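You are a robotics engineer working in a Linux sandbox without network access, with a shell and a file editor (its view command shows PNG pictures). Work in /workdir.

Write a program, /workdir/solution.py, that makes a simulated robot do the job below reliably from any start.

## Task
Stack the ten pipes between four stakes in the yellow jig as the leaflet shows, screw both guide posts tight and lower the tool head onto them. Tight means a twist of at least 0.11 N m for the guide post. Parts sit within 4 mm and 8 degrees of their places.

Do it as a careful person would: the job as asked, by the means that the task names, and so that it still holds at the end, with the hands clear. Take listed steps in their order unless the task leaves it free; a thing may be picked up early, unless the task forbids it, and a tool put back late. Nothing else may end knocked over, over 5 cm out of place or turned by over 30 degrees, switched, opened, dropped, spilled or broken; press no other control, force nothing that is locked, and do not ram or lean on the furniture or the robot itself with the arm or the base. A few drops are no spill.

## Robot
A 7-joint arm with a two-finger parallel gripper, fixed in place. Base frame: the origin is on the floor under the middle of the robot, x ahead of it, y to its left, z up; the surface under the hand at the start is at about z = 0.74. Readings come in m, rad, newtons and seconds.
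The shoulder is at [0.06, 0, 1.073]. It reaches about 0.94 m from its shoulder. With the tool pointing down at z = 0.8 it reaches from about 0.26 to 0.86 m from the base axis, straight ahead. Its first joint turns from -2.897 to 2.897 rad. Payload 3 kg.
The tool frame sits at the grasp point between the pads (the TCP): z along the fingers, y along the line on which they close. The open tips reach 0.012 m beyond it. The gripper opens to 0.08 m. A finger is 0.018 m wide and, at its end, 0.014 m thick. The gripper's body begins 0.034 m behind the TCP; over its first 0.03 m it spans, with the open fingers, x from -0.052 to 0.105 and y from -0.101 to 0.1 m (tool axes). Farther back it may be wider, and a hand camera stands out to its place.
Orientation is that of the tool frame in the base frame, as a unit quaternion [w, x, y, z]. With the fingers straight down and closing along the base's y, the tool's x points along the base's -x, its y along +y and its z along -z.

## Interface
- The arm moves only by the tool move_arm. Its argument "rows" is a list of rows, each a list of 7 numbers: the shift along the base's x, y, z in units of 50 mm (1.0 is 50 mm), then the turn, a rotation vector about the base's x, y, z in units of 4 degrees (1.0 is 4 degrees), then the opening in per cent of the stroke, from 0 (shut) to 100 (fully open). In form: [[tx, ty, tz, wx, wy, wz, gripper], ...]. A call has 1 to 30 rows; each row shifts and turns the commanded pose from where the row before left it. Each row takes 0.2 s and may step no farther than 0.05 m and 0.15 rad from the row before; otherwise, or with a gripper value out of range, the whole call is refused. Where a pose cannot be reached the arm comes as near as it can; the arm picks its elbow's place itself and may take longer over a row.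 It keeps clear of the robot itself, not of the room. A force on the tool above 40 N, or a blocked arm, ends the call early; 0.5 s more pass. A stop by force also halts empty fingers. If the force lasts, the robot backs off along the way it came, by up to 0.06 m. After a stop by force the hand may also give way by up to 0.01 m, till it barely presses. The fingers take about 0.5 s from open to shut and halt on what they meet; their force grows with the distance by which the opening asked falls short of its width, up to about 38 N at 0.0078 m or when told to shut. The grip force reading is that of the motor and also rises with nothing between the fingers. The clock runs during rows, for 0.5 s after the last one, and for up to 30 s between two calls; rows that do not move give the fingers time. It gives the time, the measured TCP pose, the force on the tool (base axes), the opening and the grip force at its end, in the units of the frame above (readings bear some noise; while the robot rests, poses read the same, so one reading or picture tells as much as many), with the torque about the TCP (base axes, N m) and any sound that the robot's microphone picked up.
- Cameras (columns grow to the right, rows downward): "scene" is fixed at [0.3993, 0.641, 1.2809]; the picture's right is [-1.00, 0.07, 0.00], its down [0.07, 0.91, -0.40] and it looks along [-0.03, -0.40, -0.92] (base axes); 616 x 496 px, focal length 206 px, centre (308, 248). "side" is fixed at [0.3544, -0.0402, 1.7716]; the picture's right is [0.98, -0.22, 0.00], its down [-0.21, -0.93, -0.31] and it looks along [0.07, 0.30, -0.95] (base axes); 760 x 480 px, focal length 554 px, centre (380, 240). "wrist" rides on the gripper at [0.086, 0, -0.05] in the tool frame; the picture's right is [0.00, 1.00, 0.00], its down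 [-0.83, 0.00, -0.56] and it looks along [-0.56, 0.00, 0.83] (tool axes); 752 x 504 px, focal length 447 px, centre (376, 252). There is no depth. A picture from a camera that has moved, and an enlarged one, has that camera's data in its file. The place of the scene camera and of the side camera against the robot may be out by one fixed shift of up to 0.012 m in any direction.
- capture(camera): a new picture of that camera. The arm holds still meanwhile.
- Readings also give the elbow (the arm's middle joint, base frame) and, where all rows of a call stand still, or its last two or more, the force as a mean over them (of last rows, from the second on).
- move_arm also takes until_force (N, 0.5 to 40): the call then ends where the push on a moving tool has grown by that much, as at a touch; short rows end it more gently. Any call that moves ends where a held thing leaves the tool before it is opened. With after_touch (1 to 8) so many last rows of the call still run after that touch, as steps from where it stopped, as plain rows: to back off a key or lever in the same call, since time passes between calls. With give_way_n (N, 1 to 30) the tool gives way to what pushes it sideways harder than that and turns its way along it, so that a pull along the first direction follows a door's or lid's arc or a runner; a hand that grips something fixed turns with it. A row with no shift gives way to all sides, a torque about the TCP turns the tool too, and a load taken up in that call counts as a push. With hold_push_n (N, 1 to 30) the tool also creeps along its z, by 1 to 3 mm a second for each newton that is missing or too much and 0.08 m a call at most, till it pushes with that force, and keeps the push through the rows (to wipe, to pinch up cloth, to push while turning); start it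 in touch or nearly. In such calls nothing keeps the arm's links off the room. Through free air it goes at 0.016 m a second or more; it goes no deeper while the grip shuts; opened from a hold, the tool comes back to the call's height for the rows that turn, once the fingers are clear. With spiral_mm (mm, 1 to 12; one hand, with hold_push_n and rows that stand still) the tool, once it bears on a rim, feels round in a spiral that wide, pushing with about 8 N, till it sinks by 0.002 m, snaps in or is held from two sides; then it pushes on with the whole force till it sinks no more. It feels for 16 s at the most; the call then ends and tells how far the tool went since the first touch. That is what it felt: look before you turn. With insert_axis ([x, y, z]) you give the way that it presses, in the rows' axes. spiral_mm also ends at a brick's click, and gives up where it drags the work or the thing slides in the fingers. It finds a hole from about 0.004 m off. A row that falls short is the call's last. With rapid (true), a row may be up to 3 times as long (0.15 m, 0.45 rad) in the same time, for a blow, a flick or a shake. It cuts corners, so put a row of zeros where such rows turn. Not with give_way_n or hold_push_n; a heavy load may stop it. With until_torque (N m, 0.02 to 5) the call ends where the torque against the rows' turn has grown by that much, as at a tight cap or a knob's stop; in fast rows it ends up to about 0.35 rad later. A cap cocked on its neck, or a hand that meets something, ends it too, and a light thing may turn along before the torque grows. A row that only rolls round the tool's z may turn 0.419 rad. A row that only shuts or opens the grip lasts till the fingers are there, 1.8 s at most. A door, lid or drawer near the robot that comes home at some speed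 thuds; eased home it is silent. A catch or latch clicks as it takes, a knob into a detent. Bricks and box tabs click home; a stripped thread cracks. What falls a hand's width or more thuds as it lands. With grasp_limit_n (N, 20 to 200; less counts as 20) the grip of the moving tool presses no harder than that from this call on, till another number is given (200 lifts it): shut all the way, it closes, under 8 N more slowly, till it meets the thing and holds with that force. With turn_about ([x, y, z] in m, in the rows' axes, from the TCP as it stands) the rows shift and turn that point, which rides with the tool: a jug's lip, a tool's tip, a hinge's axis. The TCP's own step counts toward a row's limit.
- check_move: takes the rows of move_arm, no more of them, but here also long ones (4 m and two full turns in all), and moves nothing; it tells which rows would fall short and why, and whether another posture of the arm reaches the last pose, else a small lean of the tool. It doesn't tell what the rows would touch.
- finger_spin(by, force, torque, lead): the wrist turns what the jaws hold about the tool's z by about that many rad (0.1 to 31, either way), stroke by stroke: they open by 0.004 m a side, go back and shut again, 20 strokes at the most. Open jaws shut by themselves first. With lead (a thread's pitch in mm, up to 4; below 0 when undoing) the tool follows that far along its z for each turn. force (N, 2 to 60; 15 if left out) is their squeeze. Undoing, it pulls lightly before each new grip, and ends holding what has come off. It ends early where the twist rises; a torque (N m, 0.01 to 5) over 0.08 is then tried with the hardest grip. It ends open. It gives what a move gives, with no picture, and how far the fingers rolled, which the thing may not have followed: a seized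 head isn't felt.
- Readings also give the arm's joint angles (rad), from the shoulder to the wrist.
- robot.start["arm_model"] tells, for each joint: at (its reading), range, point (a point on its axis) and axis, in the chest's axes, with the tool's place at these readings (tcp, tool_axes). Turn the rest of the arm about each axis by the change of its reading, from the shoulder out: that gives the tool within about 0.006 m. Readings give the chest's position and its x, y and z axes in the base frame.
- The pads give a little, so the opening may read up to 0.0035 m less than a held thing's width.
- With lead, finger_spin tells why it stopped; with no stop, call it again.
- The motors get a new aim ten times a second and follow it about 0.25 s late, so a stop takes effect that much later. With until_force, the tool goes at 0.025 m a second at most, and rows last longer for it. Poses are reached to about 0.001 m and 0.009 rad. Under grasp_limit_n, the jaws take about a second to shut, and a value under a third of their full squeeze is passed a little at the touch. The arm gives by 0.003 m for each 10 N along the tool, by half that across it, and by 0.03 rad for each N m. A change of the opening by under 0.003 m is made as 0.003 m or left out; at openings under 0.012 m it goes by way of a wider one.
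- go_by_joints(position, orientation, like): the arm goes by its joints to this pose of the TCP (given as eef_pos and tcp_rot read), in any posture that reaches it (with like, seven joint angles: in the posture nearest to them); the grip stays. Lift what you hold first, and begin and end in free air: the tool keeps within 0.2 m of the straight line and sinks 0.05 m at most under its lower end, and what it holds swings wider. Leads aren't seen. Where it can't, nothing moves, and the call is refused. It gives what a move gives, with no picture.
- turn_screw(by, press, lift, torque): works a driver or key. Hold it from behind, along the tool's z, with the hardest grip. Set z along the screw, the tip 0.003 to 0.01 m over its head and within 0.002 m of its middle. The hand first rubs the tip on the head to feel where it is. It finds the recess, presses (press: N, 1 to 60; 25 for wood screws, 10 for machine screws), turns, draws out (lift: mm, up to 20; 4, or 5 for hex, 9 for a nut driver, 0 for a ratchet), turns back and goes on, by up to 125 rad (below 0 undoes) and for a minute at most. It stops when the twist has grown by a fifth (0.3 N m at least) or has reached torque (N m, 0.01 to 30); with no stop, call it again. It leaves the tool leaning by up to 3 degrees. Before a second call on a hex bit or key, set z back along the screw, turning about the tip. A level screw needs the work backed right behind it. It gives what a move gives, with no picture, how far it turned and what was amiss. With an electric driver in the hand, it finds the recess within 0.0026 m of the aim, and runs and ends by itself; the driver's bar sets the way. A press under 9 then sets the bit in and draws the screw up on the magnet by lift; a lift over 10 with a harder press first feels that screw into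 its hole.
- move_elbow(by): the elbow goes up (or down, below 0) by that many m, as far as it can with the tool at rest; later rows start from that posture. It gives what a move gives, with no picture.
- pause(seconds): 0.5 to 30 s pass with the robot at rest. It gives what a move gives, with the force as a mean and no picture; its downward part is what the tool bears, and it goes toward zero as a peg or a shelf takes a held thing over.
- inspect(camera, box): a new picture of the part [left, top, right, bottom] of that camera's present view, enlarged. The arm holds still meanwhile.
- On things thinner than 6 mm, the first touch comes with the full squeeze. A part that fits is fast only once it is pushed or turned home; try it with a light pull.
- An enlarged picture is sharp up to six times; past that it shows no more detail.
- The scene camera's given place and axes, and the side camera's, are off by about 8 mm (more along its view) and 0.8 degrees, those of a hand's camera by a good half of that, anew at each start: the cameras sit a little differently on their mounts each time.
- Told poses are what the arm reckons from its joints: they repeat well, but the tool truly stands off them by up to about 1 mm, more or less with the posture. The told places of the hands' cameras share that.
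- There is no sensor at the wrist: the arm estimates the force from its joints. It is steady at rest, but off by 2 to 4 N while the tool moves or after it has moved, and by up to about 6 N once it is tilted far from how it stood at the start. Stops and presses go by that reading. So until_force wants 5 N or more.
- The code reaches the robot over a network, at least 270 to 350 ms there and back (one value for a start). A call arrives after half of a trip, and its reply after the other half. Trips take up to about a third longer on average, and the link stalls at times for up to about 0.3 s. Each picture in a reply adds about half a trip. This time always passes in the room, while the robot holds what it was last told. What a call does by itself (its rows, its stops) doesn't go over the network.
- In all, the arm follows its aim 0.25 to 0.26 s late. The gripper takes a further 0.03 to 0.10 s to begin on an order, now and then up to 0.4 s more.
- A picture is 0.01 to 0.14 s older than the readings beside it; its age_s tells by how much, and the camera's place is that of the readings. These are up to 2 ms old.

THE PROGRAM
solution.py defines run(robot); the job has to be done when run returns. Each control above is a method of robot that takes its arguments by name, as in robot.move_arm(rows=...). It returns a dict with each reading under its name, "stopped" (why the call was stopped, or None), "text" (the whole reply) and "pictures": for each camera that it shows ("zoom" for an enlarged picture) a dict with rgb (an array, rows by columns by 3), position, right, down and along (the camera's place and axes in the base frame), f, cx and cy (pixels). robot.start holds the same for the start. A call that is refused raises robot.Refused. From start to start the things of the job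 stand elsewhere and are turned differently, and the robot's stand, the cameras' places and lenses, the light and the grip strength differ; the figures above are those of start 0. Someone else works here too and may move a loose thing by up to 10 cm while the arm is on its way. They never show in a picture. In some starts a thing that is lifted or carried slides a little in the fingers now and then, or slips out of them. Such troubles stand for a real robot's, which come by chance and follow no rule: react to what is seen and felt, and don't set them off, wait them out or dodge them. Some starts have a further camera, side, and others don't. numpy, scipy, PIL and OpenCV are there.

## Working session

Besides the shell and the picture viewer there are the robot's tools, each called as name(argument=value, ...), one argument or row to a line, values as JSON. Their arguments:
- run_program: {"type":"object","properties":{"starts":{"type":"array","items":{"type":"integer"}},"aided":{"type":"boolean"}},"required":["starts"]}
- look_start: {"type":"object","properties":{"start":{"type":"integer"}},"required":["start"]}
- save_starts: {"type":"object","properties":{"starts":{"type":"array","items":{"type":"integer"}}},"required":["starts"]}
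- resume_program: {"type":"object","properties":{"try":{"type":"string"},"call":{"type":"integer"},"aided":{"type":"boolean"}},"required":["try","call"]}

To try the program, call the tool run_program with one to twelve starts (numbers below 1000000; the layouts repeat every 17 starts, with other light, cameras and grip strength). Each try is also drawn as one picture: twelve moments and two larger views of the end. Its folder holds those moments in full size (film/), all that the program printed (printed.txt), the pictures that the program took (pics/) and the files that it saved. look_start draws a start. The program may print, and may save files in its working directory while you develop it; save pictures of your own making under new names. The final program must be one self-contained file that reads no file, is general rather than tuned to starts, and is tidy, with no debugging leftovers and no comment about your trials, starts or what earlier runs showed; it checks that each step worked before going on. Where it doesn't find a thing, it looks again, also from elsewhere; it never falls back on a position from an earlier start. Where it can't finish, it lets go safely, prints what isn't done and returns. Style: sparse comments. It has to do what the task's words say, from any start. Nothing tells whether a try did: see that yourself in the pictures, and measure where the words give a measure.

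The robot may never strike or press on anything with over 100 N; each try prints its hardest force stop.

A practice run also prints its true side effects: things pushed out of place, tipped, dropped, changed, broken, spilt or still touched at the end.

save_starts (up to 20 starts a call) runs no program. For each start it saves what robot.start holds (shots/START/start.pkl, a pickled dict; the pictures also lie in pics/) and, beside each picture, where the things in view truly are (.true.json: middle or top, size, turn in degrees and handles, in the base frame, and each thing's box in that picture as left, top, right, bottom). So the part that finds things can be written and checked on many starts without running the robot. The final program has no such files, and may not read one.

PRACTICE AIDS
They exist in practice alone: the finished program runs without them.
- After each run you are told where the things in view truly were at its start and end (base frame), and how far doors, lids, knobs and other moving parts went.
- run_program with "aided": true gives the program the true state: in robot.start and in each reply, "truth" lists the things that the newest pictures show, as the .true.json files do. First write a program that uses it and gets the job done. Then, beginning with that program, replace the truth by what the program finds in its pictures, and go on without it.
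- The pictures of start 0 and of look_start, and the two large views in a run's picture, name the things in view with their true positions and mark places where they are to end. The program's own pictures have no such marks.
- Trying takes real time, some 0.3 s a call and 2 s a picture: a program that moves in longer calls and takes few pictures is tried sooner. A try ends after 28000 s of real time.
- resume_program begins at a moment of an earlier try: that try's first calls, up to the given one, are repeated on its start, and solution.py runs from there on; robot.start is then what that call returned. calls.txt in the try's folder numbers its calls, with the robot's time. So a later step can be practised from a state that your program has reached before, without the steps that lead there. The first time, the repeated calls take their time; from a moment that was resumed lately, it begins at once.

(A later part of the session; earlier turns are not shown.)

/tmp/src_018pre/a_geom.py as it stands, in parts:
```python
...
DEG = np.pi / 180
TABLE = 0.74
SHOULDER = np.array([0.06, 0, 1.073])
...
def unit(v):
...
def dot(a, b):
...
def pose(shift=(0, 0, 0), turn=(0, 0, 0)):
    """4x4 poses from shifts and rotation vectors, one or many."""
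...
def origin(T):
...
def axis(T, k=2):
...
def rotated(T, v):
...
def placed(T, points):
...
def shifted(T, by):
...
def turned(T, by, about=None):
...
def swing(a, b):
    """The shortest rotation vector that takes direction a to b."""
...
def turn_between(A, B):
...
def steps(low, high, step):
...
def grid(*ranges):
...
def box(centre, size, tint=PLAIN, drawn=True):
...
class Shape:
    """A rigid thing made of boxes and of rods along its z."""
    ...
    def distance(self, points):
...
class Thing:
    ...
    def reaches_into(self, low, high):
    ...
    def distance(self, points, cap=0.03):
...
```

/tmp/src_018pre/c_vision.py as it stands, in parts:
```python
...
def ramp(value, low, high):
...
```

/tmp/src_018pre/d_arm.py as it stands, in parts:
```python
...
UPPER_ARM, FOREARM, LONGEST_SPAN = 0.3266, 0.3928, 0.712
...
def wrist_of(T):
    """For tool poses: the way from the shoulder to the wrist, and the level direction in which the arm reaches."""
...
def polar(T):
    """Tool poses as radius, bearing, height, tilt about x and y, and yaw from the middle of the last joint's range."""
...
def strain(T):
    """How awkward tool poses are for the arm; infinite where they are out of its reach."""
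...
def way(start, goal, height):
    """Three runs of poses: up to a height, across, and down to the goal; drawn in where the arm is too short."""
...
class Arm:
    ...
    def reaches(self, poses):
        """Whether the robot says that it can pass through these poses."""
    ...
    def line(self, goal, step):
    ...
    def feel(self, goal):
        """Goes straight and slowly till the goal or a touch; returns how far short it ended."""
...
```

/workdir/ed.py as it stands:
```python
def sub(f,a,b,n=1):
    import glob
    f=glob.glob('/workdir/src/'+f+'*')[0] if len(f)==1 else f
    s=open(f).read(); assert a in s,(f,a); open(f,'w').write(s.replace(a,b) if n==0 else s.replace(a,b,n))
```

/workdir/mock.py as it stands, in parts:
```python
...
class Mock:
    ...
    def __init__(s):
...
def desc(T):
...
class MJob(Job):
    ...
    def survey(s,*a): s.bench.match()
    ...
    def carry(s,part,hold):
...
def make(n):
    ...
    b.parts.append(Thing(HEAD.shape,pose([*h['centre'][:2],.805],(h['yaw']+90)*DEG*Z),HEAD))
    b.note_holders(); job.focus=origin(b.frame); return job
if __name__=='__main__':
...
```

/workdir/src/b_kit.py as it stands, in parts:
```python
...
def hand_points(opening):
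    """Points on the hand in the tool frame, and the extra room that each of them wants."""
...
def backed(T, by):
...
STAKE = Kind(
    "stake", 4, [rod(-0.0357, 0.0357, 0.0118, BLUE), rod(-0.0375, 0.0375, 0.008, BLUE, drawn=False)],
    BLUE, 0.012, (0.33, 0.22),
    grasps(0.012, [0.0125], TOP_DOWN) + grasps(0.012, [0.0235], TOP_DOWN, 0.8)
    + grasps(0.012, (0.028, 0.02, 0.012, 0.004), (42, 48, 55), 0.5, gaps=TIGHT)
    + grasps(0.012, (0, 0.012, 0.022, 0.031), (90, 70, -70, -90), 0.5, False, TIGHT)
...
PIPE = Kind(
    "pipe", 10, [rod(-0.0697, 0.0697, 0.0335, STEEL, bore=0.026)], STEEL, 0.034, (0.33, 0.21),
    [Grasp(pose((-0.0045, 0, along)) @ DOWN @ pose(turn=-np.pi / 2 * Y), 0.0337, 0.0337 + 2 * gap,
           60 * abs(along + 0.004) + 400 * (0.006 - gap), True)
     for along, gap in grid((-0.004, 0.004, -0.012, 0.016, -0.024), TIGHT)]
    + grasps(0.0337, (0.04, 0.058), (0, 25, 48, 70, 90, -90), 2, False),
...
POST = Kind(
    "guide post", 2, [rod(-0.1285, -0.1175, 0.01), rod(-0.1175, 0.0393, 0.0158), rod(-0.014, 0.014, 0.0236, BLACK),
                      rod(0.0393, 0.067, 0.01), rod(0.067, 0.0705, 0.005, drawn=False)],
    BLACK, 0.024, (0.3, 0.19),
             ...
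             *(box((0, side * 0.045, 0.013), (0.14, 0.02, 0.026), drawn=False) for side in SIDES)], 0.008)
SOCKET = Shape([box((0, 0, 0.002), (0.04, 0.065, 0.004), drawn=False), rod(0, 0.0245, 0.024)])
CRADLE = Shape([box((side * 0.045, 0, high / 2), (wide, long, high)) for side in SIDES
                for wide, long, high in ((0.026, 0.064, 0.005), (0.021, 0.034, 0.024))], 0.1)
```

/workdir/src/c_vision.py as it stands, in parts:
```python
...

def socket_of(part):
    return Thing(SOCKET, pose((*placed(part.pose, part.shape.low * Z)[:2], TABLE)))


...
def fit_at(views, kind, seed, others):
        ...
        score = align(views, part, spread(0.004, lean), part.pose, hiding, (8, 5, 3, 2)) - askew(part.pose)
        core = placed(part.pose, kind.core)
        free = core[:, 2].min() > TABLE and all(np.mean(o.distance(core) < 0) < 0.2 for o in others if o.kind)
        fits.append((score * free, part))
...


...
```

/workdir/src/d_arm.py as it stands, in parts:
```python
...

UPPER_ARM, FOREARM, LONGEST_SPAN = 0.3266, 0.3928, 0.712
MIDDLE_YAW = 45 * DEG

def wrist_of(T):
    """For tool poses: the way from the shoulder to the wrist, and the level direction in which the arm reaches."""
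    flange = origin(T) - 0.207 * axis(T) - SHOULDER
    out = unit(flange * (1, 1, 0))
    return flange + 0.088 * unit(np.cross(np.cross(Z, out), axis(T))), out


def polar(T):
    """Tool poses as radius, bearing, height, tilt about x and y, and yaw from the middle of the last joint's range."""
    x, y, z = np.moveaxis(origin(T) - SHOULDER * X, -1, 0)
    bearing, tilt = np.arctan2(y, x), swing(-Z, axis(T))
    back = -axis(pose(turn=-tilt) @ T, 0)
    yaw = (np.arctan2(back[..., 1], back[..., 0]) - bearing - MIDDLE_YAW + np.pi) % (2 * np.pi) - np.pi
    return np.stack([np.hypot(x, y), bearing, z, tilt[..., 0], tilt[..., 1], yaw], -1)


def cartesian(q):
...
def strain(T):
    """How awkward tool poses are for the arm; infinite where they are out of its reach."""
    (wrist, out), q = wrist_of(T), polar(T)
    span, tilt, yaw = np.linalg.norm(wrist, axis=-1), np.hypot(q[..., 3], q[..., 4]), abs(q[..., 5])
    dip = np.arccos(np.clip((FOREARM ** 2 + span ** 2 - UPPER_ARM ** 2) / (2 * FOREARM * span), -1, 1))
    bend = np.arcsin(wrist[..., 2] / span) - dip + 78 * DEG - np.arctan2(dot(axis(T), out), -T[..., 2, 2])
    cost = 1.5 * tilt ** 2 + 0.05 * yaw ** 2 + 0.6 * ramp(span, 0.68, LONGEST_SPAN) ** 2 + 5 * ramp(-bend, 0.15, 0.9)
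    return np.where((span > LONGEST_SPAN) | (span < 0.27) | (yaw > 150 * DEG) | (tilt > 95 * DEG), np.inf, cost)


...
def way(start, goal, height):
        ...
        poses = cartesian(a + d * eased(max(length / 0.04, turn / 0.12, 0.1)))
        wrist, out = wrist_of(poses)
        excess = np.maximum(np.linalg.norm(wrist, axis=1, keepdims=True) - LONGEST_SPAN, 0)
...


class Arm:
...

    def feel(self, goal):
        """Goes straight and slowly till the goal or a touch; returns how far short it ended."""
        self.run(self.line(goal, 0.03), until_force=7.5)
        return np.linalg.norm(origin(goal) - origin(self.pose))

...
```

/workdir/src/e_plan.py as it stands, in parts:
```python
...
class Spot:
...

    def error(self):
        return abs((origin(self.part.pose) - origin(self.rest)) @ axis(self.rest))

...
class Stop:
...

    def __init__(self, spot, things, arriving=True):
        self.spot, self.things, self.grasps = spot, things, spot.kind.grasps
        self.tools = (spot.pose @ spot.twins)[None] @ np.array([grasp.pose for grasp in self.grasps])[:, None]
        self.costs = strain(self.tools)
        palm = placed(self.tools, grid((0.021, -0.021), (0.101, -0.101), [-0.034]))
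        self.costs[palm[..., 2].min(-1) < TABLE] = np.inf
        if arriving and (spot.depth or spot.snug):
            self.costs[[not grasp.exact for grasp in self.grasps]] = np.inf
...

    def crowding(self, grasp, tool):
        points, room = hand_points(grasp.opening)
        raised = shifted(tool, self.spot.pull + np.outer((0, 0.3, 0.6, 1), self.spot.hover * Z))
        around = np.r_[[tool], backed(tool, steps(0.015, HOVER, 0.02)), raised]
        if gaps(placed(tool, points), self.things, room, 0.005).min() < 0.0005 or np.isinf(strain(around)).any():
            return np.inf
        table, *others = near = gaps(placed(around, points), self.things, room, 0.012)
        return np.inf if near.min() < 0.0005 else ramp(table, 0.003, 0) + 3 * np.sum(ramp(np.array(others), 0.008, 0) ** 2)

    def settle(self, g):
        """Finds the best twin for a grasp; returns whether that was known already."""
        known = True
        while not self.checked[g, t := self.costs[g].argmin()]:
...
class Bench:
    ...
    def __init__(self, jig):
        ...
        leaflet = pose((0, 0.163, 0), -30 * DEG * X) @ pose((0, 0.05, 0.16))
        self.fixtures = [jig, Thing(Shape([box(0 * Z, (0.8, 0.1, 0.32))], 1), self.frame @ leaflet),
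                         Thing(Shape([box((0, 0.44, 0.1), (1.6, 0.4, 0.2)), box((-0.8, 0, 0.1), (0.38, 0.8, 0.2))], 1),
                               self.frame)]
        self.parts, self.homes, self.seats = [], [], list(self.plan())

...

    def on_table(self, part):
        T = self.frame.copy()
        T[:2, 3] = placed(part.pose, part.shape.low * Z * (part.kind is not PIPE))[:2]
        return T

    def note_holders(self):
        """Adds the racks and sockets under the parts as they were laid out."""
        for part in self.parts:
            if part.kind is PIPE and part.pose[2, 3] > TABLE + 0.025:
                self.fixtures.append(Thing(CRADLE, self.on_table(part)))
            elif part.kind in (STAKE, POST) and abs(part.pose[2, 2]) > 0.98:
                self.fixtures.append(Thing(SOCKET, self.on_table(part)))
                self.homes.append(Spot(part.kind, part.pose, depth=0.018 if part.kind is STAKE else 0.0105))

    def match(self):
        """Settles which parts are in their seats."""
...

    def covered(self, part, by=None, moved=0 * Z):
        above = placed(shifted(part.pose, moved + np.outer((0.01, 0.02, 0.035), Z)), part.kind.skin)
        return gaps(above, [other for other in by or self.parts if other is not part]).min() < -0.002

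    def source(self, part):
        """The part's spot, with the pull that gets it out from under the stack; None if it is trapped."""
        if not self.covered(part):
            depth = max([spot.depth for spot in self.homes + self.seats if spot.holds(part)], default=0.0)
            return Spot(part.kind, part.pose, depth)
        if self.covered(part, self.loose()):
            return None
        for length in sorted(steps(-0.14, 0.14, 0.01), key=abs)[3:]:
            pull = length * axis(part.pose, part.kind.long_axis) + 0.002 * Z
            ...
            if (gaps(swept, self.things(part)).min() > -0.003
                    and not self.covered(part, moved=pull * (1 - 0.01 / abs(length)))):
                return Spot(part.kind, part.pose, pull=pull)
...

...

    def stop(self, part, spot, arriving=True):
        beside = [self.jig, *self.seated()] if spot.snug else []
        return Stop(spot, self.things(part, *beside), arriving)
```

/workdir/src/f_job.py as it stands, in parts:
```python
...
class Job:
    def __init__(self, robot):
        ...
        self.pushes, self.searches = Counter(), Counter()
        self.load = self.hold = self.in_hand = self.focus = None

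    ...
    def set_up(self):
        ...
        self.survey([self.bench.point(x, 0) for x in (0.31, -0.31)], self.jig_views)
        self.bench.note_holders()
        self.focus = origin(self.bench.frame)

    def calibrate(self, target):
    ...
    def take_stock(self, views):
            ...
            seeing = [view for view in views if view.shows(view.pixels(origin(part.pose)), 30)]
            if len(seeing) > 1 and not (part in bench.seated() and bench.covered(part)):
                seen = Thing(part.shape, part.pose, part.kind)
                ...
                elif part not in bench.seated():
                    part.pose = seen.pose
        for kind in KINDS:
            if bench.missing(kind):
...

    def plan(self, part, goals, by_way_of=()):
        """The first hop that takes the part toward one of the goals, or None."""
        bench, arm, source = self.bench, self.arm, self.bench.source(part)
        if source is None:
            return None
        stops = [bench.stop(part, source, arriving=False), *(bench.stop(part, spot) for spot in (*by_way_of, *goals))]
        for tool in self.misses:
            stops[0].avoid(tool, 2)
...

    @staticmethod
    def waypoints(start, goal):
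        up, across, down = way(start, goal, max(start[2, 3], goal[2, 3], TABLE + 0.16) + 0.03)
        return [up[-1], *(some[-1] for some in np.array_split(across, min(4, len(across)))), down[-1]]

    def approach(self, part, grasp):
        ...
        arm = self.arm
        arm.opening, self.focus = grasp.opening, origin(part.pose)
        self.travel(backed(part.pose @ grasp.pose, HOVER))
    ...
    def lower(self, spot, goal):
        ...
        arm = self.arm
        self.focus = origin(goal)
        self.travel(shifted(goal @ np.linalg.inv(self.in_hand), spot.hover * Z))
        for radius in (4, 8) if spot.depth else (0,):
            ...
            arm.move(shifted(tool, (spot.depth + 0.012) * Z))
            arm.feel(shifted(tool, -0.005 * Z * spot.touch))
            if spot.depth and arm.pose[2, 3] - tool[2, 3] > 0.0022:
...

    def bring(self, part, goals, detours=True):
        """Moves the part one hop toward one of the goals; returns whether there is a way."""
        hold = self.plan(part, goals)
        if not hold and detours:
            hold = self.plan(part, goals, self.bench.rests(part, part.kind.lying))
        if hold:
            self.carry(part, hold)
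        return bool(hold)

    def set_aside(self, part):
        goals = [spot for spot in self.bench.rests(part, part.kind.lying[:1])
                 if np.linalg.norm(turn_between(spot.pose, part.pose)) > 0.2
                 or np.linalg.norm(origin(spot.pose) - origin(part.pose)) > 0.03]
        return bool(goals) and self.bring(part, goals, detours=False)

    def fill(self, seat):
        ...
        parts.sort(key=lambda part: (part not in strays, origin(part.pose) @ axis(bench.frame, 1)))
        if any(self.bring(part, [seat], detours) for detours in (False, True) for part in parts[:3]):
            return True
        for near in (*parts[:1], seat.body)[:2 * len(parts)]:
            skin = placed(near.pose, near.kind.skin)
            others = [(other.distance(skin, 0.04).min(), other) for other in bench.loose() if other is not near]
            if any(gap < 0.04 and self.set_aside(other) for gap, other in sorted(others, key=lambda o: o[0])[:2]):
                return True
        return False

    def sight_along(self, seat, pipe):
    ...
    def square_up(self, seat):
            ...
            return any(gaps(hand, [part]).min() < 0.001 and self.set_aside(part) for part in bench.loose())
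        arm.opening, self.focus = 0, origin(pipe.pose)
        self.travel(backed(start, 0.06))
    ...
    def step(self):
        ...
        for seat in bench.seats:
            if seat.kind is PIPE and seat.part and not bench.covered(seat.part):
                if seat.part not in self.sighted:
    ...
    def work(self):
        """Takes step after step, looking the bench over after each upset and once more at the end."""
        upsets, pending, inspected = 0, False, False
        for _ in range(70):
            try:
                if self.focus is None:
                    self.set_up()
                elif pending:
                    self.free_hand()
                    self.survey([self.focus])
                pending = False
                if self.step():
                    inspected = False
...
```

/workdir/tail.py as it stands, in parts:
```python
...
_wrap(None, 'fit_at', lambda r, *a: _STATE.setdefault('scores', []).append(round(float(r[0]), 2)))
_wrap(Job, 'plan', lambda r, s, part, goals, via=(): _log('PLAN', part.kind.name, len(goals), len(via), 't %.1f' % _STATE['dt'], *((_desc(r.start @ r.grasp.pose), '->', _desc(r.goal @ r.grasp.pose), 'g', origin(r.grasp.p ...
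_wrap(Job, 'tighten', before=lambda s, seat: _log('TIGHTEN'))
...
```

View /workdir/v/a.png

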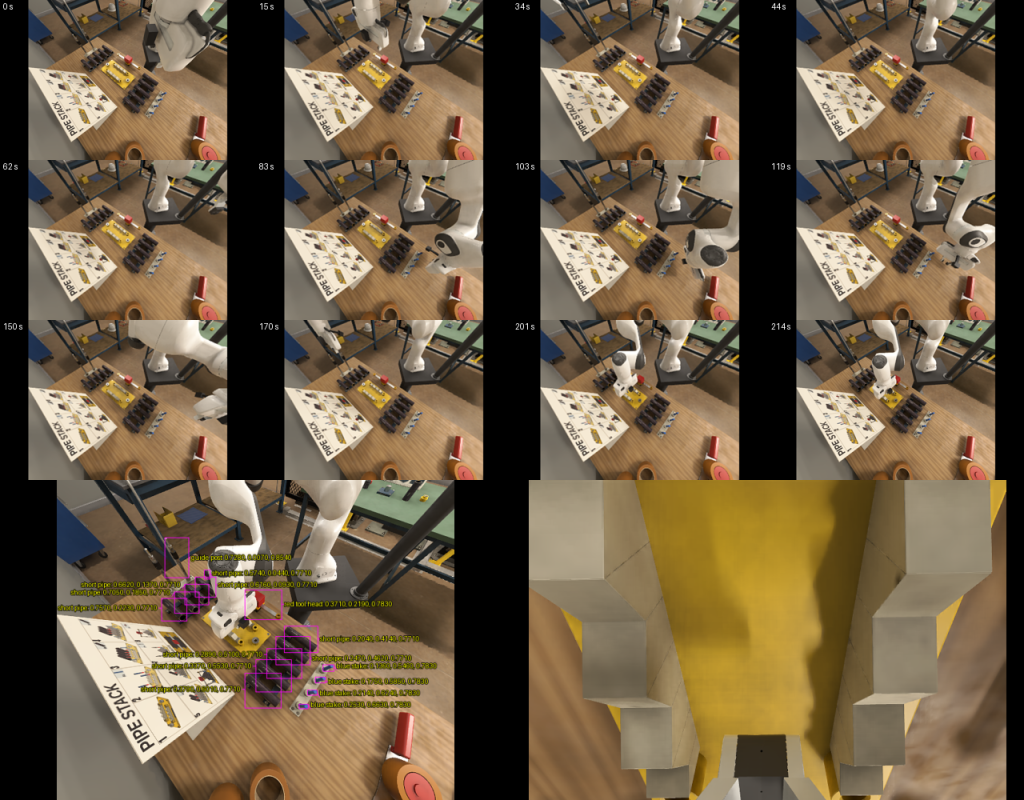

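```bash
cd /workdir && cat > /tmp/e3.py <<'EOF'
from ed import sub
# arm model
sub('d','''def wrist_of(T):
    """For tool poses: the way from the shoulder to the wrist, and the level direction in which the arm reaches."""
    flange = origin(T) - 0.207 * axis(T) - SHOULDER
    out = unit(flange * (1, 1, 0))
    return flange + 0.088 * unit(np.cross(np.cross(Z, out), axis(T))), out
''','''def wrist_of(T):
    """For tool poses: the way from shoulder to wrist, the level direction of reach, and the forearm's slope."""
    flange = origin(T) - 0.207 * axis(T) - SHOULDER
    out = unit(flange * (1, 1, 0))
    wrist = flange + 0.088 * unit(np.cross(np.cross(Z, out), axis(T)))
    span = np.linalg.norm(wrist, axis=-1)
    dip = np.arccos(np.clip((FOREARM ** 2 + span ** 2 - UPPER_ARM ** 2) / (2 * FOREARM * span), -1, 1))
    return wrist, out, np.arcsin(wrist[..., 2] / span) - dip


def forearm_points(T):
    """The middles of balls that make up the wrist and the forearm."""
    wrist, out, slope = wrist_of(T)
    along = out * np.cos(slope) + Z * np.sin(slope)
    return SHOULDER + wrist + grid((0, -0.07, -0.14), (-0.025, 0.025, 0.075)) @ np.array([along, np.cross(Z, out)])
''')
sub('d','''    (wrist, out), q = wrist_of(T), polar(T)
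''','''    (wrist, out, slope), q = wrist_of(T), polar(T)
''')
sub('d','''    dip = np.arccos(np.clip((FOREARM ** 2 + span ** 2 - UPPER_ARM ** 2) / (2 * FOREARM * span), -1, 1))
    bend = np.arcsin(wrist[..., 2] / span) - dip + 78 * DEG - np.arctan2(dot(axis(T), out), -T[..., 2, 2])
''','''    bend = slope + 78 * DEG - np.arctan2(dot(axis(T), out), -T[..., 2, 2])
''')
sub('d','wrist, out = wrist_of(poses)','wrist, out, _ = wrist_of(poses)')
sub('d','''UPPER_ARM, FOREARM, LONGEST_SPAN = 0.3266, 0.3928, 0.712''','''UPPER_ARM, FOREARM, LONGEST_SPAN, ARM_RADIUS = 0.3266, 0.3928, 0.712, 0.06''')
sub('d','''    def feel(self, goal):
        """Goes straight and slowly till the goal or a touch; returns how far short it ended."""
        self.run(self.line(goal, 0.03), until_force=7.5)
''','''    def feel(self, goal, step=0.03):
        """Goes straight and slowly till the goal or a touch; returns how far short it ended."""
        self.run(self.line(goal, step), until_force=7.5)
''')
sub('f','arm.feel(shifted(tool, -0.005 * Z * spot.touch))','arm.feel(shifted(tool, -0.005 * Z * spot.touch), 0.003)')

# fixtures
sub('b','SOCKET = Shape([box((0, 0, 0.002), (0.04, 0.065, 0.004), drawn=False)','SOCKET = Shape([box((0, 0, 0.003), (0.04, 0.065, 0.006), drawn=False)')
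sub('b','((0.026, 0.064, 0.005), (0.021, 0.034, 0.024))','((0.026, 0.064, 0.0065), (0.021, 0.034, 0.025))')
sub('e','''        self.fixtures = [jig, Thing(Shape([box(0 * Z, (0.8, 0.1, 0.32))], 1), self.frame @ leaflet),
                         Thing(Shape([box((0, 0.44, 0.1), (1.6, 0.4, 0.2)), box((-0.8, 0, 0.1), (0.38, 0.8, 0.2))], 1),
                               self.frame)]
''','''        self.fixtures = [jig, Thing(BEVEL, self.frame), Thing(LEAFLET, self.frame @ leaflet), Thing(CLUTTER, self.frame)]
''')
sub('b','''SOCKET = ''','''BEVEL = Shape([box((0, 0, 0.006), (0.2975, 0.1477, 0.012))], 1)
LEAFLET = Shape([box(0 * Z, (0.8, 0.1, 0.32))], 1)
CLUTTER = Shape([box((0, 0.44, 0.1), (1.6, 0.4, 0.2)), box((-0.8, 0, 0.1), (0.38, 0.8, 0.2))], 1)
SOCKET = ''')
sub('e','''    def on_table(self, part):
        T = self.frame.copy()
        T[:2, 3] = placed(part.pose, part.shape.low * Z * (part.kind is not PIPE))[:2]
        return T

    def note_holders(self):
        """Adds the racks and sockets under the parts as they were laid out."""
        for part in self.parts:
            if part.kind is PIPE and part.pose[2, 3] > TABLE + 0.025:
                self.fixtures.append(Thing(CRADLE, self.on_table(part)))
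            elif part.kind in (STAKE, POST) and abs(part.pose[2, 2]) > 0.98:
                self.fixtures.append(Thing(SOCKET, self.on_table(part)))
''','''    def note_holders(self):
        """Adds the racks and sockets under the parts as they were laid out."""
        places = placed(np.linalg.inv(self.frame), np.array([origin(part.pose) for part in self.parts]))
        for part, (x, y, z) in zip(self.parts, places):
            under = self.frame @ pose((places[abs(places[:, 0] - x) < 0.015, 0].mean(), y, 0))
            if part.kind is PIPE and z > 0.025:
                self.fixtures.append(Thing(CRADLE, under))
            elif part.kind in (STAKE, POST) and abs(part.pose[2, 2]) > 0.98:
                self.fixtures.append(Thing(SOCKET, under))
''')

# planner
sub('e','''    def __init__(self, spot, things, arriving=True):
        self.spot, self.things, self.grasps = spot, things, spot.kind.grasps
        self.tools = (spot.pose @ spot.twins)[None] @ np.array([grasp.pose for grasp in self.grasps])[:, None]
        self.costs = strain(self.tools)
        palm = placed(self.tools, grid((0.021, -0.021), (0.101, -0.101), [-0.034]))
        self.costs[palm[..., 2].min(-1) < TABLE] = np.inf
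''','''    def __init__(self, spot, things, arriving=True, movable=()):
        self.spot, self.things, self.movable, self.grasps = spot, things, movable, spot.kind.grasps
        self.tools = (spot.pose @ spot.twins)[None] @ np.array([grasp.pose for grasp in self.grasps])[:, None]
        self.costs = strain(self.tools)
        corners = np.r_[grid((0.021, -0.021), (0.101, -0.101), [-0.034]), grid((0.009, -0.009), (0.022, -0.022), [0.012])]
        self.costs[placed(self.tools, corners)[..., 2].min(-1) < TABLE] = np.inf
''')
sub('e','''    def crowding(self, grasp, tool):
        points, room = hand_points(grasp.opening)
        raised = shifted(tool, self.spot.pull + np.outer((0, 0.3, 0.6, 1), self.spot.hover * Z))
        around = np.r_[[tool], backed(tool, steps(0.015, HOVER, 0.02)), raised]
        if gaps(placed(tool, points), self.things, room, 0.005).min() < 0.0005 or np.isinf(strain(around)).any():
            return np.inf
        table, *others = near = gaps(placed(around, points), self.things, room, 0.012)
        return np.inf if near.min() < 0.0005 else ramp(table, 0.003, 0) + 3 * np.sum(ramp(np.array(others), 0.008, 0) ** 2)
''','''    def crowding(self, grasp, tool):
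        points, room = hand_points(grasp.opening)
        if gaps(placed(tool, points), self.things, room, 0.005).min() < 0.0005:
            return np.inf
        around = self.spot.around(tool)
        hand = gaps(placed(around, points), self.things, room, 0.012)
        arm = gaps(forearm_points(tool), self.things, ARM_RADIUS, 0.1)
        if min(hand.min(), arm.min()) < 0.0005 or np.isinf(strain(around)).any():
            return np.inf
        return (ramp(hand[0], 0.003, 0) + 3 * np.sum(ramp(hand[1:], 0.008, 0) ** 2) + 5 * np.sum(ramp(arm, 0.04, 0) ** 2)
                + 5 * len(self.spot.blockers(grasp, tool, self.movable)))
''')
sub('e','''    def error(self):
''','''    def around(self, tool):
        """The tool poses on the way in and out."""
        raised = shifted(tool, self.pull + np.outer((0, 0.3, 0.6, 1), self.hover * Z))
        return np.r_[[tool], backed(tool, steps(0.015, HOVER, 0.02)), raised]

    def blockers(self, grasp, tool, parts):
        hand = placed(self.around(tool), hand_points(grasp.opening)[0])
        return [part for part in parts if gaps(hand, [part], cap=0.004)[1:].min(initial=1) < 0.0035]

    def error(self):
''')
sub('e','''        if not self.covered(part):
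            depth = max([spot.depth for spot in self.homes + self.seats if spot.holds(part)], default=0.0)
            return Spot(part.kind, part.pose, depth)
        if self.covered(part, self.loose()):
            return None
''','''        if not self.covering(part, self.seated()):
            depth = max([spot.depth for spot in self.homes + self.seats if spot.holds(part)], default=0.0)
            return Spot(part.kind, part.pose, depth)
''')
sub('e','''    def covered(self, part, by=None, moved=0 * Z):
        above = placed(shifted(part.pose, moved + np.outer((0.01, 0.02, 0.035), Z)), part.kind.skin)
        return gaps(above, [other for other in by or self.parts if other is not part]).min() < -0.002
''','''    @staticmethod
    def covering(part, others, moved=0 * Z):
        above = placed(shifted(part.pose, moved + np.outer((0.01, 0.02, 0.035), Z)), part.kind.skin)
        return [other for other in others if other is not part and gaps(above, [other]).min() < -0.002]
''')
sub('e','not self.covered(part, moved=pull * (1 - 0.01 / abs(length)))','not self.covering(part, self.seated(), pull * (1 - 0.01 / abs(length)))')
sub('e','''    def stop(self, part, spot, arriving=True):
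        beside = [self.jig, *self.seated()] if spot.snug else []
        return Stop(spot, self.things(part, *beside), arriving)
''','''    def stop(self, part, spot, arriving=True, movable=()):
        beside = [self.jig, *self.seated()] if spot.snug else []
        return Stop(spot, self.things(part, *beside, *movable), arriving, movable)
''')
sub('f','not (part in bench.seated() and bench.covered(part))','not (part in bench.seated() and bench.covering(part, bench.parts))')
sub('f','not bench.covered(seat.part)','not bench.covering(seat.part, bench.parts)')
sub('f','''    def plan(self, part, goals, by_way_of=()):
        """The first hop that takes the part toward one of the goals, or None."""
        bench, arm, source = self.bench, self.arm, self.bench.source(part)
        if source is None:
            return None
        stops = [bench.stop(part, source, arriving=False), *(bench.stop(part, spot) for spot in (*by_way_of, *goals))]
''','''    def plan(self, part, goals, by_way_of=(), movable=()):
        """The first hop that takes the part toward one of the goals, or None; movable parts may be in its way."""
        bench, arm, source = self.bench, self.arm, self.bench.source(part)
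        if source is None or not goals or (bench.covering(part, bench.loose()) and not movable):
            return None
        stops = [bench.stop(part, source, False, movable), *(bench.stop(part, spot) for spot in by_way_of),
                 *(bench.stop(part, spot, True, movable) for spot in goals)]
''')
sub('f','''    def bring(self, part, goals, detours=True):
        """Moves the part one hop toward one of the goals; returns whether there is a way."""
        hold = self.plan(part, goals)
        if not hold and detours:
            hold = self.plan(part, goals, self.bench.rests(part, part.kind.lying))
        if hold:
            self.carry(part, hold)
        return bool(hold)

    def set_aside(self, part):
        goals = [spot for spot in self.bench.rests(part, part.kind.lying[:1])
                 if np.linalg.norm(turn_between(spot.pose, part.pose)) > 0.2
                 or np.linalg.norm(origin(spot.pose) - origin(part.pose)) > 0.03]
        return bool(goals) and self.bring(part, goals, detours=False)
''','''    def bring(self, part, goals, by_way_of=()):
        """Moves the part one hop toward one of the goals; returns whether there is a way."""
        hold = self.plan(part, goals, by_way_of)
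        if hold:
            self.carry(part, hold)
        return bool(hold)

    def set_aside(self, part):
        return self.bring(part, [spot for spot in self.bench.rests(part, part.kind.lying[:1])
                                 if np.linalg.norm(origin(spot.pose) - origin(part.pose)) > 0.06])

    def make_room(self, part, seat):
        """Sets aside one of the loose parts that keep the hand from taking this one to the seat."""
        bench = self.bench
        movable = [other for other in bench.loose() if other is not part]
        hold = self.plan(part, [seat], bench.rests(part, part.kind.lying), movable)
        blockers = bench.covering(part, movable)
        for spot, at in ((hold.source, hold.start), (hold.spot, hold.goal)) if hold else ():
            blockers += spot.blockers(hold.grasp, at @ hold.grasp.pose, movable)
        return any(self.set_aside(other) for other in blockers)
''')
sub('f','''        if any(self.bring(part, [seat], detours) for detours in (False, True) for part in parts[:3]):
            return True
        for near in (*parts[:1], seat.body)[:2 * len(parts)]:
            skin = placed(near.pose, near.kind.skin)
            others = [(other.distance(skin, 0.04).min(), other) for other in bench.loose() if other is not near]
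            if any(gap < 0.04 and self.set_aside(other) for gap, other in sorted(others, key=lambda o: o[0])[:2]):
                return True
        return False
''','''        return (any(self.bring(part, [seat]) for part in parts[:4])
                or any(self.bring(part, [seat], bench.rests(part, part.kind.lying)) for part in parts[:3])
                or any(self.make_room(part, seat) for part in parts[:3]))
''')

# focus
sub('f','self.load = self.hold = self.in_hand = self.focus = None','self.load = self.hold = self.in_hand = None')
sub('f','''        self.bench.note_holders()
        self.focus = origin(self.bench.frame)
''','''        self.bench.note_holders()
''')
sub('f','arm.opening, self.focus = grasp.opening, origin(part.pose)','arm.opening = grasp.opening')
sub('f','''        self.focus = origin(goal)
''','')
sub('f','arm.opening, self.focus = 0, origin(pipe.pose)','arm.opening = 0')
sub('f','''        upsets, pending, inspected = 0, False, False
''','''        upsets, ready, pending, inspected = 0, False, False, False
''')
sub('f','''                if self.focus is None:
                    self.set_up()
                elif pending:
                    self.free_hand()
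                    self.survey([self.focus])
                pending = False
''','''                if not ready:
                    self.set_up()
                elif pending:
                    self.free_hand()
                    self.survey([origin(self.arm.pose)])
                ready, pending = True, False
''')

# lying stakes
sub('c','''def socket_of(part):
''','''def grounded(part):
    """Puts a stake that has been fitted a little into the table flat on it."""
    if part.kind is STAKE and part.pose[2, 3] < TABLE + 0.0068:
        level = turned(part.pose, swing(axis(part.pose), axis(part.pose) * (1, 1, 0)))
        part.pose = shifted(level, (TABLE + 0.006 - part.pose[2, 3]) * Z)
    return part


def socket_of(part):
''')
sub('c','''        core = placed(part.pose, kind.core)
        free = core[:, 2].min() > TABLE and''','''        core = placed(grounded(part).pose, kind.core)
        free = core[:, 2].min() > TABLE and''')
sub('f','''                    part.pose = seen.pose
''','''                    part.pose = grounded(seen).pose
''')
sub('mock.py','job.focus=origin(b.frame); ','job.set_up=lambda:0; ')
sub('tail.py','goals, via=():','goals, via=(), mov=():')
sub('tail.py',"len(goals), len(via), 't","len(goals), len(via) + 1000 * len(mov), 't")
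EOF
PYTHONPATH=/workdir python /tmp/e3.py && timeout 550 python mock.py 0 1 2 3 4 5 6 7 8 9 10 11 12 13 14 15 16 | paste - - ; python mock.py 0 | cut -c1-170
```

```text
layout 0 [0.477  0.3217 0.74  ]	17 254.20000000000002
layout 1 [0.548  0.3927 0.74  ]	17 253.20000000000002
layout 2 [0.407  0.3927 0.74  ]	17 253.60000000000002
layout 3 [0.548  0.3927 0.74  ]	17 253.4
layout 4 [0.513  0.3567 0.74  ]	17 253.4
layout 5 [0.513  0.4277 0.74  ]	17 252.8
layout 6 [0.477  0.3927 0.74  ]	17 252.8
layout 7 [0.513  0.4277 0.74  ]	17 252.20000000000002
layout 8 [0.442  0.4277 0.74  ]	17 252.60000000000002
layout 9 [0.548  0.3927 0.74  ]	17 253.60000000000002
layout 10 [0.407  0.4627 0.74  ]	17 252.20000000000002
layout 11 [0.477  0.4627 0.74  ]	17 251.8
layout 12 [0.583  0.4277 0.74  ]	TROUBLE no tool head can be brought to its place
17 253.60000000000002	layout 13 [0.477  0.4627 0.74  ]
17 252.20000000000002	layout 14 [0.548  0.3927 0.74  ]
17 253.4	layout 15 [0.442  0.4277 0.74  ]
17 252.60000000000002	layout 16 [0.477  0.3927 0.74  ]
17 252.8	
layout 0 [0.477  0.3217 0.74  ]
stake [-400.  -82.   43.] tilt  0 yaw    8 span 0.469 -> [83. 45. 49.] tilt  0 yaw   45 span 0.503 g [ 0.  0. 12.] rows 82 zmax 1.10 t0.1
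stake [-400.  -27.   43.] tilt  0 yaw   11 span 0.513 -> [-83.  45.  49.] tilt  0 yaw   43 span 0.484 g [ 0.  0. 12.] rows 66 zmax 0.91 t0.1
stake [-400.   28.   43.] tilt  0 yaw   14 span 0.559 -> [ 83. -45.  49.] tilt  0 yaw   47 span 0.417 g [ 0.  0. 12.] rows 70 zmax 0.93 t0.1
stake [-400.   83.   43.] tilt  0 yaw   46 span 0.606 -> [-83. -45.  49.] tilt  0 yaw   43 span 0.395 g [ 0.  0. 12.] rows 72 zmax 0.91 t0.0
pipe [-262. -128.   31.] tilt  7 yaw   64 span 0.343 -> [58.  0. 50.] tilt  0 yaw   14 span 0.451 g [-4.  0. -4.] rows 65 zmax 0.89 t0.0
pipe [ 262. -128.   31.] tilt  7 yaw  130 span 0.422 -> [ 7.  0. 57.] tilt  0 yaw    8 span 0.440 g [-4.  0. -4.] rows 73 zmax 0.89 t0.0
pipe [-262.  -64.   31.] tilt  7 yaw   67 span 0.398 -> [-31.   0.  57.] tilt  0 yaw    4 span 0.436 g [-4.  0. -4.] rows 73 zmax 0.89 t0.0
pipe [262. -64.  31.] tilt  7 yaw  126 span 0.470 -> [-58.   0.  58.] tilt 27 yaw    1 span 0.445 g [-4.  0. -4.] rows 81 zmax 0.89 t0.1
pipe [-262.    0.   31.] tilt  7 yaw   70 span 0.456 -> [39.  0. 78.] tilt  0 yaw   12 span 0.443 g [-4.  0. -4.] rows 74 zmax 0.92 t0.1
pipe [262.   0.  31.] tilt  7 yaw  123 span 0.521 -> [-12.   0.  83.] tilt  0 yaw    6 span 0.435 g [-4.  0. -4.] rows 75 zmax 0.92 t0.1
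pipe [-262.   64.   31.] tilt  7 yaw   72 span 0.515 -> [-51.   0.  83.] tilt  0 yaw    2 span 0.432 g [-4.  0. -4.] rows 75 zmax 0.92 t0.1
pipe [262.  64.  31.] tilt  7 yaw  120 span 0.574 -> [ 19.   0. 105.] tilt  0 yaw   10 span 0.438 g [-4.  0. -4.] rows 74 zmax 0.95 t0.1
pipe [262. 128.  31.] tilt 22 yaw  117 span 0.594 -> [-31.   0. 111.] tilt  0 yaw    4 span 0.432 g [-4.  0. -4.] rows 79 zmax 0.95 t0.0
pipe [-262.  128.   31.] tilt 22 yaw   74 span 0.538 -> [  0.   0. 133.] tilt  0 yaw    7 span 0.435 g [-4.  0. -4.] rows 78 zmax 0.97 t0.0
guide [400. -45. 142.] tilt  0 yaw   44 span 0.583 -> [-124.    0.  155.] tilt  0 yaw   39 span 0.443 g [ 0.  0. 40.] rows 80 zmax 1.10 t0.0
guide [400.  45. 142.] tilt  0 yaw   39 span 0.649 -> [124.   0. 155.] tilt  0 yaw   50 span 0.473 g [ 0.  0. 40.] rows 68 zmax 1.03 t0.1
tool  [  -2. -148.   65.] tilt  0 yaw   11 span 0.297 -> [  0.   0. 222.] tilt  0 yaw    7 span 0.450 g [0. 0. 6.] rows 50 zmax 1.05 t0.1
17 254.20000000000002
```

```bash
cd /workdir && python mock.py 12 | cut -c1-170 | tail -9
```

```text
pipe [262.   0.  31.] tilt  7 yaw  116 span 0.648 -> [-12.   0.  83.] tilt  0 yaw    5 span 0.584 g [-4.  0. -4.] rows 75 zmax 0.92 t0.1
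pipe [262.  64.  31.] tilt 15 yaw  114 span 0.683 -> [-51.   0.  83.] tilt  0 yaw    1 span 0.582 g [-4.  0. -4.] rows 75 zmax 0.92 t0.0
pipe [-262.   64.   31.] tilt  7 yaw   75 span 0.656 -> [ 19.   0. 105.] tilt  0 yaw    7 span 0.586 g [-4.  0. -4.] rows 74 zmax 0.95 t0.0
pipe [-262.  128.   31.] tilt 22 yaw   77 span 0.678 -> [-31.   0. 111.] tilt  0 yaw    3 span 0.581 g [-4.  0. -4.] rows 77 zmax 0.95 t0.0
pipe [262. 128.  31.] tilt 30 yaw  113 span 0.710 -> [  0.   0. 133.] tilt  0 yaw    6 span 0.584 g [-4.  0. -4.] rows 78 zmax 0.97 t0.2
guide [400. -45. 142.] tilt  6 yaw   37 span 0.679 -> [-124.    0.  155.] tilt  6 yaw   40 span 0.574 g [ 0.  0. 40.] rows 78 zmax 1.10 t0.0
guide [400.  45. 142.] tilt 25 yaw    3 span 0.689 -> [124.   0. 155.] tilt 25 yaw   46 span 0.557 g [ 0.  0. 40.] rows 68 zmax 1.03 t0.1
TROUBLE no tool head can be brought to its place
17 253.60000000000002
```

```bash
cd /workdir && grep -h "PLAN tool" runs/013_start318/log.txt runs/010_start301/log.txt | cut -c1-170; cat > /tmp/d1.py <<'EOF'
import sys; sys.path.insert(0,'/workdir')
from mock import *
job=make(12); job.quiet=True
try: job.work()
except Trouble as e: print(e)
b=job.bench; job=make(12); head=[p for p in job.bench.parts if p.kind is HEAD][0]; b.parts.append(head)
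print(placed(np.linalg.inv(b.frame),origin(head.pose)),rotated(np.linalg.inv(b.frame),axis(head.pose,1)))
st=b.stop(head,b.source(head),False)
for g,gr in enumerate(st.grasps):
    for t in range(2):
        if np.isfinite(st.costs[g,t]):
            tool=st.tools[g,t]; pts,room=hand_points(gr.opening)
            print(g,t,desc(tool),'%.2f'%st.costs[g,t],(gaps(placed(st.spot.around(tool),pts),st.things,room,.03)*1e3).round().min(),(gaps(forearm_points(tool),st.things,.06,.1)*1e3).round().min())
st=b.stop(head,b.seats[-1])
for g,gr in enumerate(st.grasps):
    st.settle(g); print(g,st.costs[g].round(2),end='; ')
EOF
python /tmp/d1.py
```

```text
  58.5 PLAN tool head 12 0 t 0.0 [  18. -115.   70.] tilt 0 yaw 50 span 0.479 -> [ -10. -155.   71.] tilt 0 yaw 6 span 0.436 g [0. 0. 6.]
 888.3 PLAN tool head 1 0 t 0.0 [  -9. -155.   70.] tilt 0 yaw 6 span 0.436 -> [  0.   0. 228.] tilt 0 yaw 6 span 0.596 g [0. 0. 6.]
  59.9 PLAN tool head 9 0 t 0.0 [  18. -115.   70.] tilt 0 yaw 50 span 0.480 -> [ -10. -155.   71.] tilt 0 yaw 6 span 0.436 g [0. 0. 6.]
 793.3 PLAN tool head 1 0 t 0.0 [  -9. -156.   70.] tilt 0 yaw 6 span 0.435 -> [  0.  -0. 228.] tilt 0 yaw 6 span 0.596 g [0. 0. 6.]
no tool head can be brought to its place
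[ 0.0189 -0.115   0.065 ] [0.7547 0.6561 0.    ]Traceback (most recent call last):
  File "/tmp/d1.py", line 8, in <module>
    st=b.stop(head,b.source(head),False)
  File "<string>", line 997, in stop
AttributeError: 'NoneType' object has no attribute 'snug'
```

```bash
cd /workdir && cat > /tmp/e4.py <<'EOF'
from ed import sub
sub('f','''                                 if np.linalg.norm(origin(spot.pose) - origin(part.pose)) > 0.06])
''','''                                 if np.linalg.norm(origin(spot.pose) - origin(part.pose)) > 0.03
                                 or abs(axis(spot.pose, k) @ axis(part.pose, k)) < 0.98])
''')
sub('f','''    def set_aside(self, part):
''','''    def set_aside(self, part):
        k = part.kind.long_axis
''')
EOF
PYTHONPATH=/workdir python /tmp/e4.py; python mock.py 12 12 12 | head -2
cat > t_cover.py <<'EOF'
"""t_cover.py kind seed n : planner coverage for dropped parts"""
import sys
from mock import *
kind={'stake':STAKE,'post':POST,'pipe':PIPE}[sys.argv[1]]
def drop(b,part,rng,zone):
    things=b.things(part); low=[t for t in things if t.kind is not PIPE or t in b.seated()]
    while True:
        x,y=rng.uniform(*zone[0]),rng.uniform(*zone[1]); yaw=rng.uniform(0,2*np.pi)
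        def rest(x,y):
            best=None
            for tilt in (0,2,-2,4,-4,7,-7,10,-10,14,-14,20,-20):
                T=b.frame@pose((x,y,0),yaw*Z)@pose(turn=(90+tilt)*DEG*Y); sk=placed(T,kind.skin)
                zs=np.arange(.005,.05,.0005); P=sk+zs[:,None,None]*Z
                d=np.min([P[...,2]-TABLE]+[t.distance(P,.001) for t in low if t.reaches_into(P.min((0,1)),P.max((0,1)))],0).min(1)
                ok=np.flatnonzero(d>-2e-4)
                if len(ok) and (best is None or zs[ok[0]]<best[0]): best=zs[ok[0]],shifted(T,zs[ok[0]]*Z)
            return best
        r=rest(x,y)
        if r is None or r[0]>kind.girth/2+.016 or gaps(placed(r[1],kind.skin),things).min()<-.001: continue
        T=r[1]
        if rng.uniform()<.7:
            side=unit(np.cross(Z,axis(T)))*rng.choice((1,-1))
            for d in np.arange(0,rng.uniform(0,.15),.001):
                if gaps(placed(shifted(T,.001*side),kind.skin),things).min()<-4e-4: break
                T=shifted(T,.001*side)
        return T
for i in range(int(sys.argv[2]),int(sys.argv[2])+int(sys.argv[3])):
    rng=np.random.default_rng(i); n=int(rng.integers(17)); job=make(n); job.quiet=True; b=job.bench
    class Stop_(Exception): pass
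    seats=[s for s in b.seats if s.kind is kind]; k=int(rng.integers(len(seats)))
    while True:
        b.match()
        if all(s.part for s in b.seats[:b.seats.index(seats[k])]): break
        if kind is POST:
            s=[s for s in b.seats if not s.part][0]; p=[p for p in b.loose() if p.kind is s.kind][0]; p.pose=s.rest
            h=[p for p in b.parts if p.kind is HEAD][0]
            if b.in_the_way(h): h.pose=b.frame@pose((0,-.15,.065),np.pi/2*Z)
        else: job.step()
    job.tight={s for s in b.seats if s.kind is POST and s.part}
    part=sorted([p for p in b.loose() if p.kind is kind],key=lambda p:origin(p.pose)@axis(b.frame,1))[0]
    part.pose=drop(b,part,rng,{STAKE:((-.47,.1),(-.11,.12)),POST:((-.2,.45),(-.1,.12)),PIPE:((-.3,.3),(-.13,.13))}[kind])
    Fi=np.linalg.inv(b.frame); d='%s %s'%((placed(Fi,origin(part.pose))*1e3).round(),(rotated(Fi,axis(part.pose))*100).round())
    job.hops=[]; t=time.time(); res='ok'; P0=part.pose
    try:
        for _ in range(12):
            b.match()
            if part in b.seated(): break
            s=[s for s in seats if not s.part][0]
            if not job.fill(s): res='FAIL'; break
        else: res='LOOP'
    except (Trouble,Upset) as e: res=str(e)
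    print(i,'L',n,k,d,res,''.join(h[0][1].upper() if h[1] else h[0][1] for h in job.hops),'%.0fs'%(time.time()-t),flush=True)
EOF
export OMP_NUM_THREADS=1; (timeout 560 python t_cover.py stake 0 30 > /tmp/a.txt 2>&1 & timeout 560 python t_cover.py stake 100 30 > /tmp/b.txt 2>&1; wait); cat /tmp/a.txt /tmp/b.txt | tr -s ' '
```

```text
layout 12 [0.583  0.4277 0.74  ]
18 263.40000000000003
0 L 14 2 [-316. -101. 12.] [99. 10. 0.] ok TtT 13s
1 L 8 2 [ 42. -167. 15.] [ 92. -31. -24.] ok ToT 33s
2 L 14 1 [-110. 50. 18.] [38. 92. 0.] ok TTtT 18s
3 L 13 0 [-414. 7. 21.] [-93. 12. -34.] ok TTTtT 3s
4 L 12 3 [-180. 117. 10.] [87. 49. -7.] ok iittT 59s
5 L 11 3 [-521. -148. 16.] [-81. 53. -24.] ok T 1s
6 L 7 2 [-281. 46. 10.] [ 71. 69. -12.] ok TiiitT 99s
7 L 16 2 [-299. 91. 12.] [100. 3. 0.] ok TtT 8s
8 L 12 1 [-257. -82. 10.] [-98. 13. -12.] ok TTiitT 48s
9 L 7 3 [-62. 101. 12.] [ 63. -76. 17.] FAIL 8s
10 L 13 3 [-356. 83. 6.] [59. 81. 0.] ok iitT 29s
11 L 2 0 [-187. 39. 18.] [ 95. 17. -24.] ok TTTtT 25s
12 L 10 1 [-253. -67. 6.] [-48. -88. 0.] ok TTiitT 25s
13 L 15 3 [-516. 212. 9.] [-75. -65. -7.] FAIL 3s
14 L 2 3 [-257. 57. 6.] [ 64. -77. 0.] ok iiittT 48s
15 L 15 2 [-187. -68. 17.] [-19. -97. -17.] ok TiT 25s
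16 L 9 2 [-116. -105. 6.] [ 71. -71. 0.] ok TtT 7s
17 L 12 3 [-348. -23. 11.] [-90. 44. -3.] ok tT 4s
18 L 15 1 [ 37. 108. 6.] [99. 16. 0.] ok TTtT 5s
19 L 10 1 [-163. -38. 14.] [ 85. -49. 17.] ok TTtT 15s
20 L 15 1 [-428. -98. 6.] [ 35. -94. 0.] ok TTtT 7s
21 L 5 3 [-118. 43. 18.] [85. 53. 0.] ok itT 49s
100 L 13 3 [-130. -44. 18.] [96. 27. 0.] ok tT 15s
101 L 5 3 [-262. 114. 6.] [16. 99. 0.] FAIL ii 32s
102 L 7 0 [-103. 90. 15.] [-28. 93. -24.] ok T 4s
103 L 9 1 [-342. -68. 8.] [ 64. -77. 7.] ok TTiitT 44s
104 L 11 3 [-285. 66. 6.] [ -9. -100. 0.] FAIL i 19s
105 L 4 2 [ 101. -221. 6.] [-100. -4. 0.] ok T 1s
106 L 9 3 [-447. -82. 18.] [-92. 21. -34.] ok tT 5s
107 L 1 2 [-159. 2. 8.] [-10. -99. 7.] FAIL T 20s
108 L 0 3 [-103. -78. 15.] [-57. 78. 24.] ok tT 12s
109 L 9 2 [-120. -71. 18.] [58. 81. 0.] ok TtT 20s
110 L 10 3 [-333. 92. 16.] [88. 41. 24.] ok iitT 67s
111 L 8 0 [-373. 6. 18.] [-51. -79. 34.] ok TT 3s
112 L 3 0 [ 1. 163. 18.] [99. 11. 0.] FAIL TTT 33s
113 L 4 0 [-335. -109. 6.] [-25. -97. 0.] FAIL TTTi 27s
114 L 2 2 [-129. 25. 18.] [-92. 40. 0.] ok TtT 21s
115 L 10 2 [-448. -104. 6.] [-70. -71. 0.] ok TtT 8s
116 L 4 0 [ 42. 149. 6.] [ 95. -30. 0.] FAIL TTT 17s
117 L 2 3 [-380. 29. 20.] [-60. 72. 34.] ok tT 11s
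118 L 6 3 [-168. -102. 12.] [-46. -88. -12.] ok tT 12s
119 L 7 3 [-43. -94. 6.] [-92. -39. 0.] ok ooT 28s
120 L 5 3 [-437. -53. 9.] [-57. -82. -7.] ok T 3s
121 L 4 2 [-133. 68. 18.] [-94. 34. 0.] ok TttT 23s
122 L 14 3 [-370. -23. 8.] [25. 97. -7.] FAIL 18s
123 L 0 2 [-567. -4. 6.] [40. 92. 0.] FAIL T 11s
124 L 14 3 [-49. 113. 6.] [ -1. -100. 0.] FAIL 10s
125 L 7 3 [-122. 59. 18.] [19. 98. 0.] ok tT 14s
126 L 5 0 [ 68. -86. 6.] [ 99. -13. 0.] FAIL TTT 12s
```

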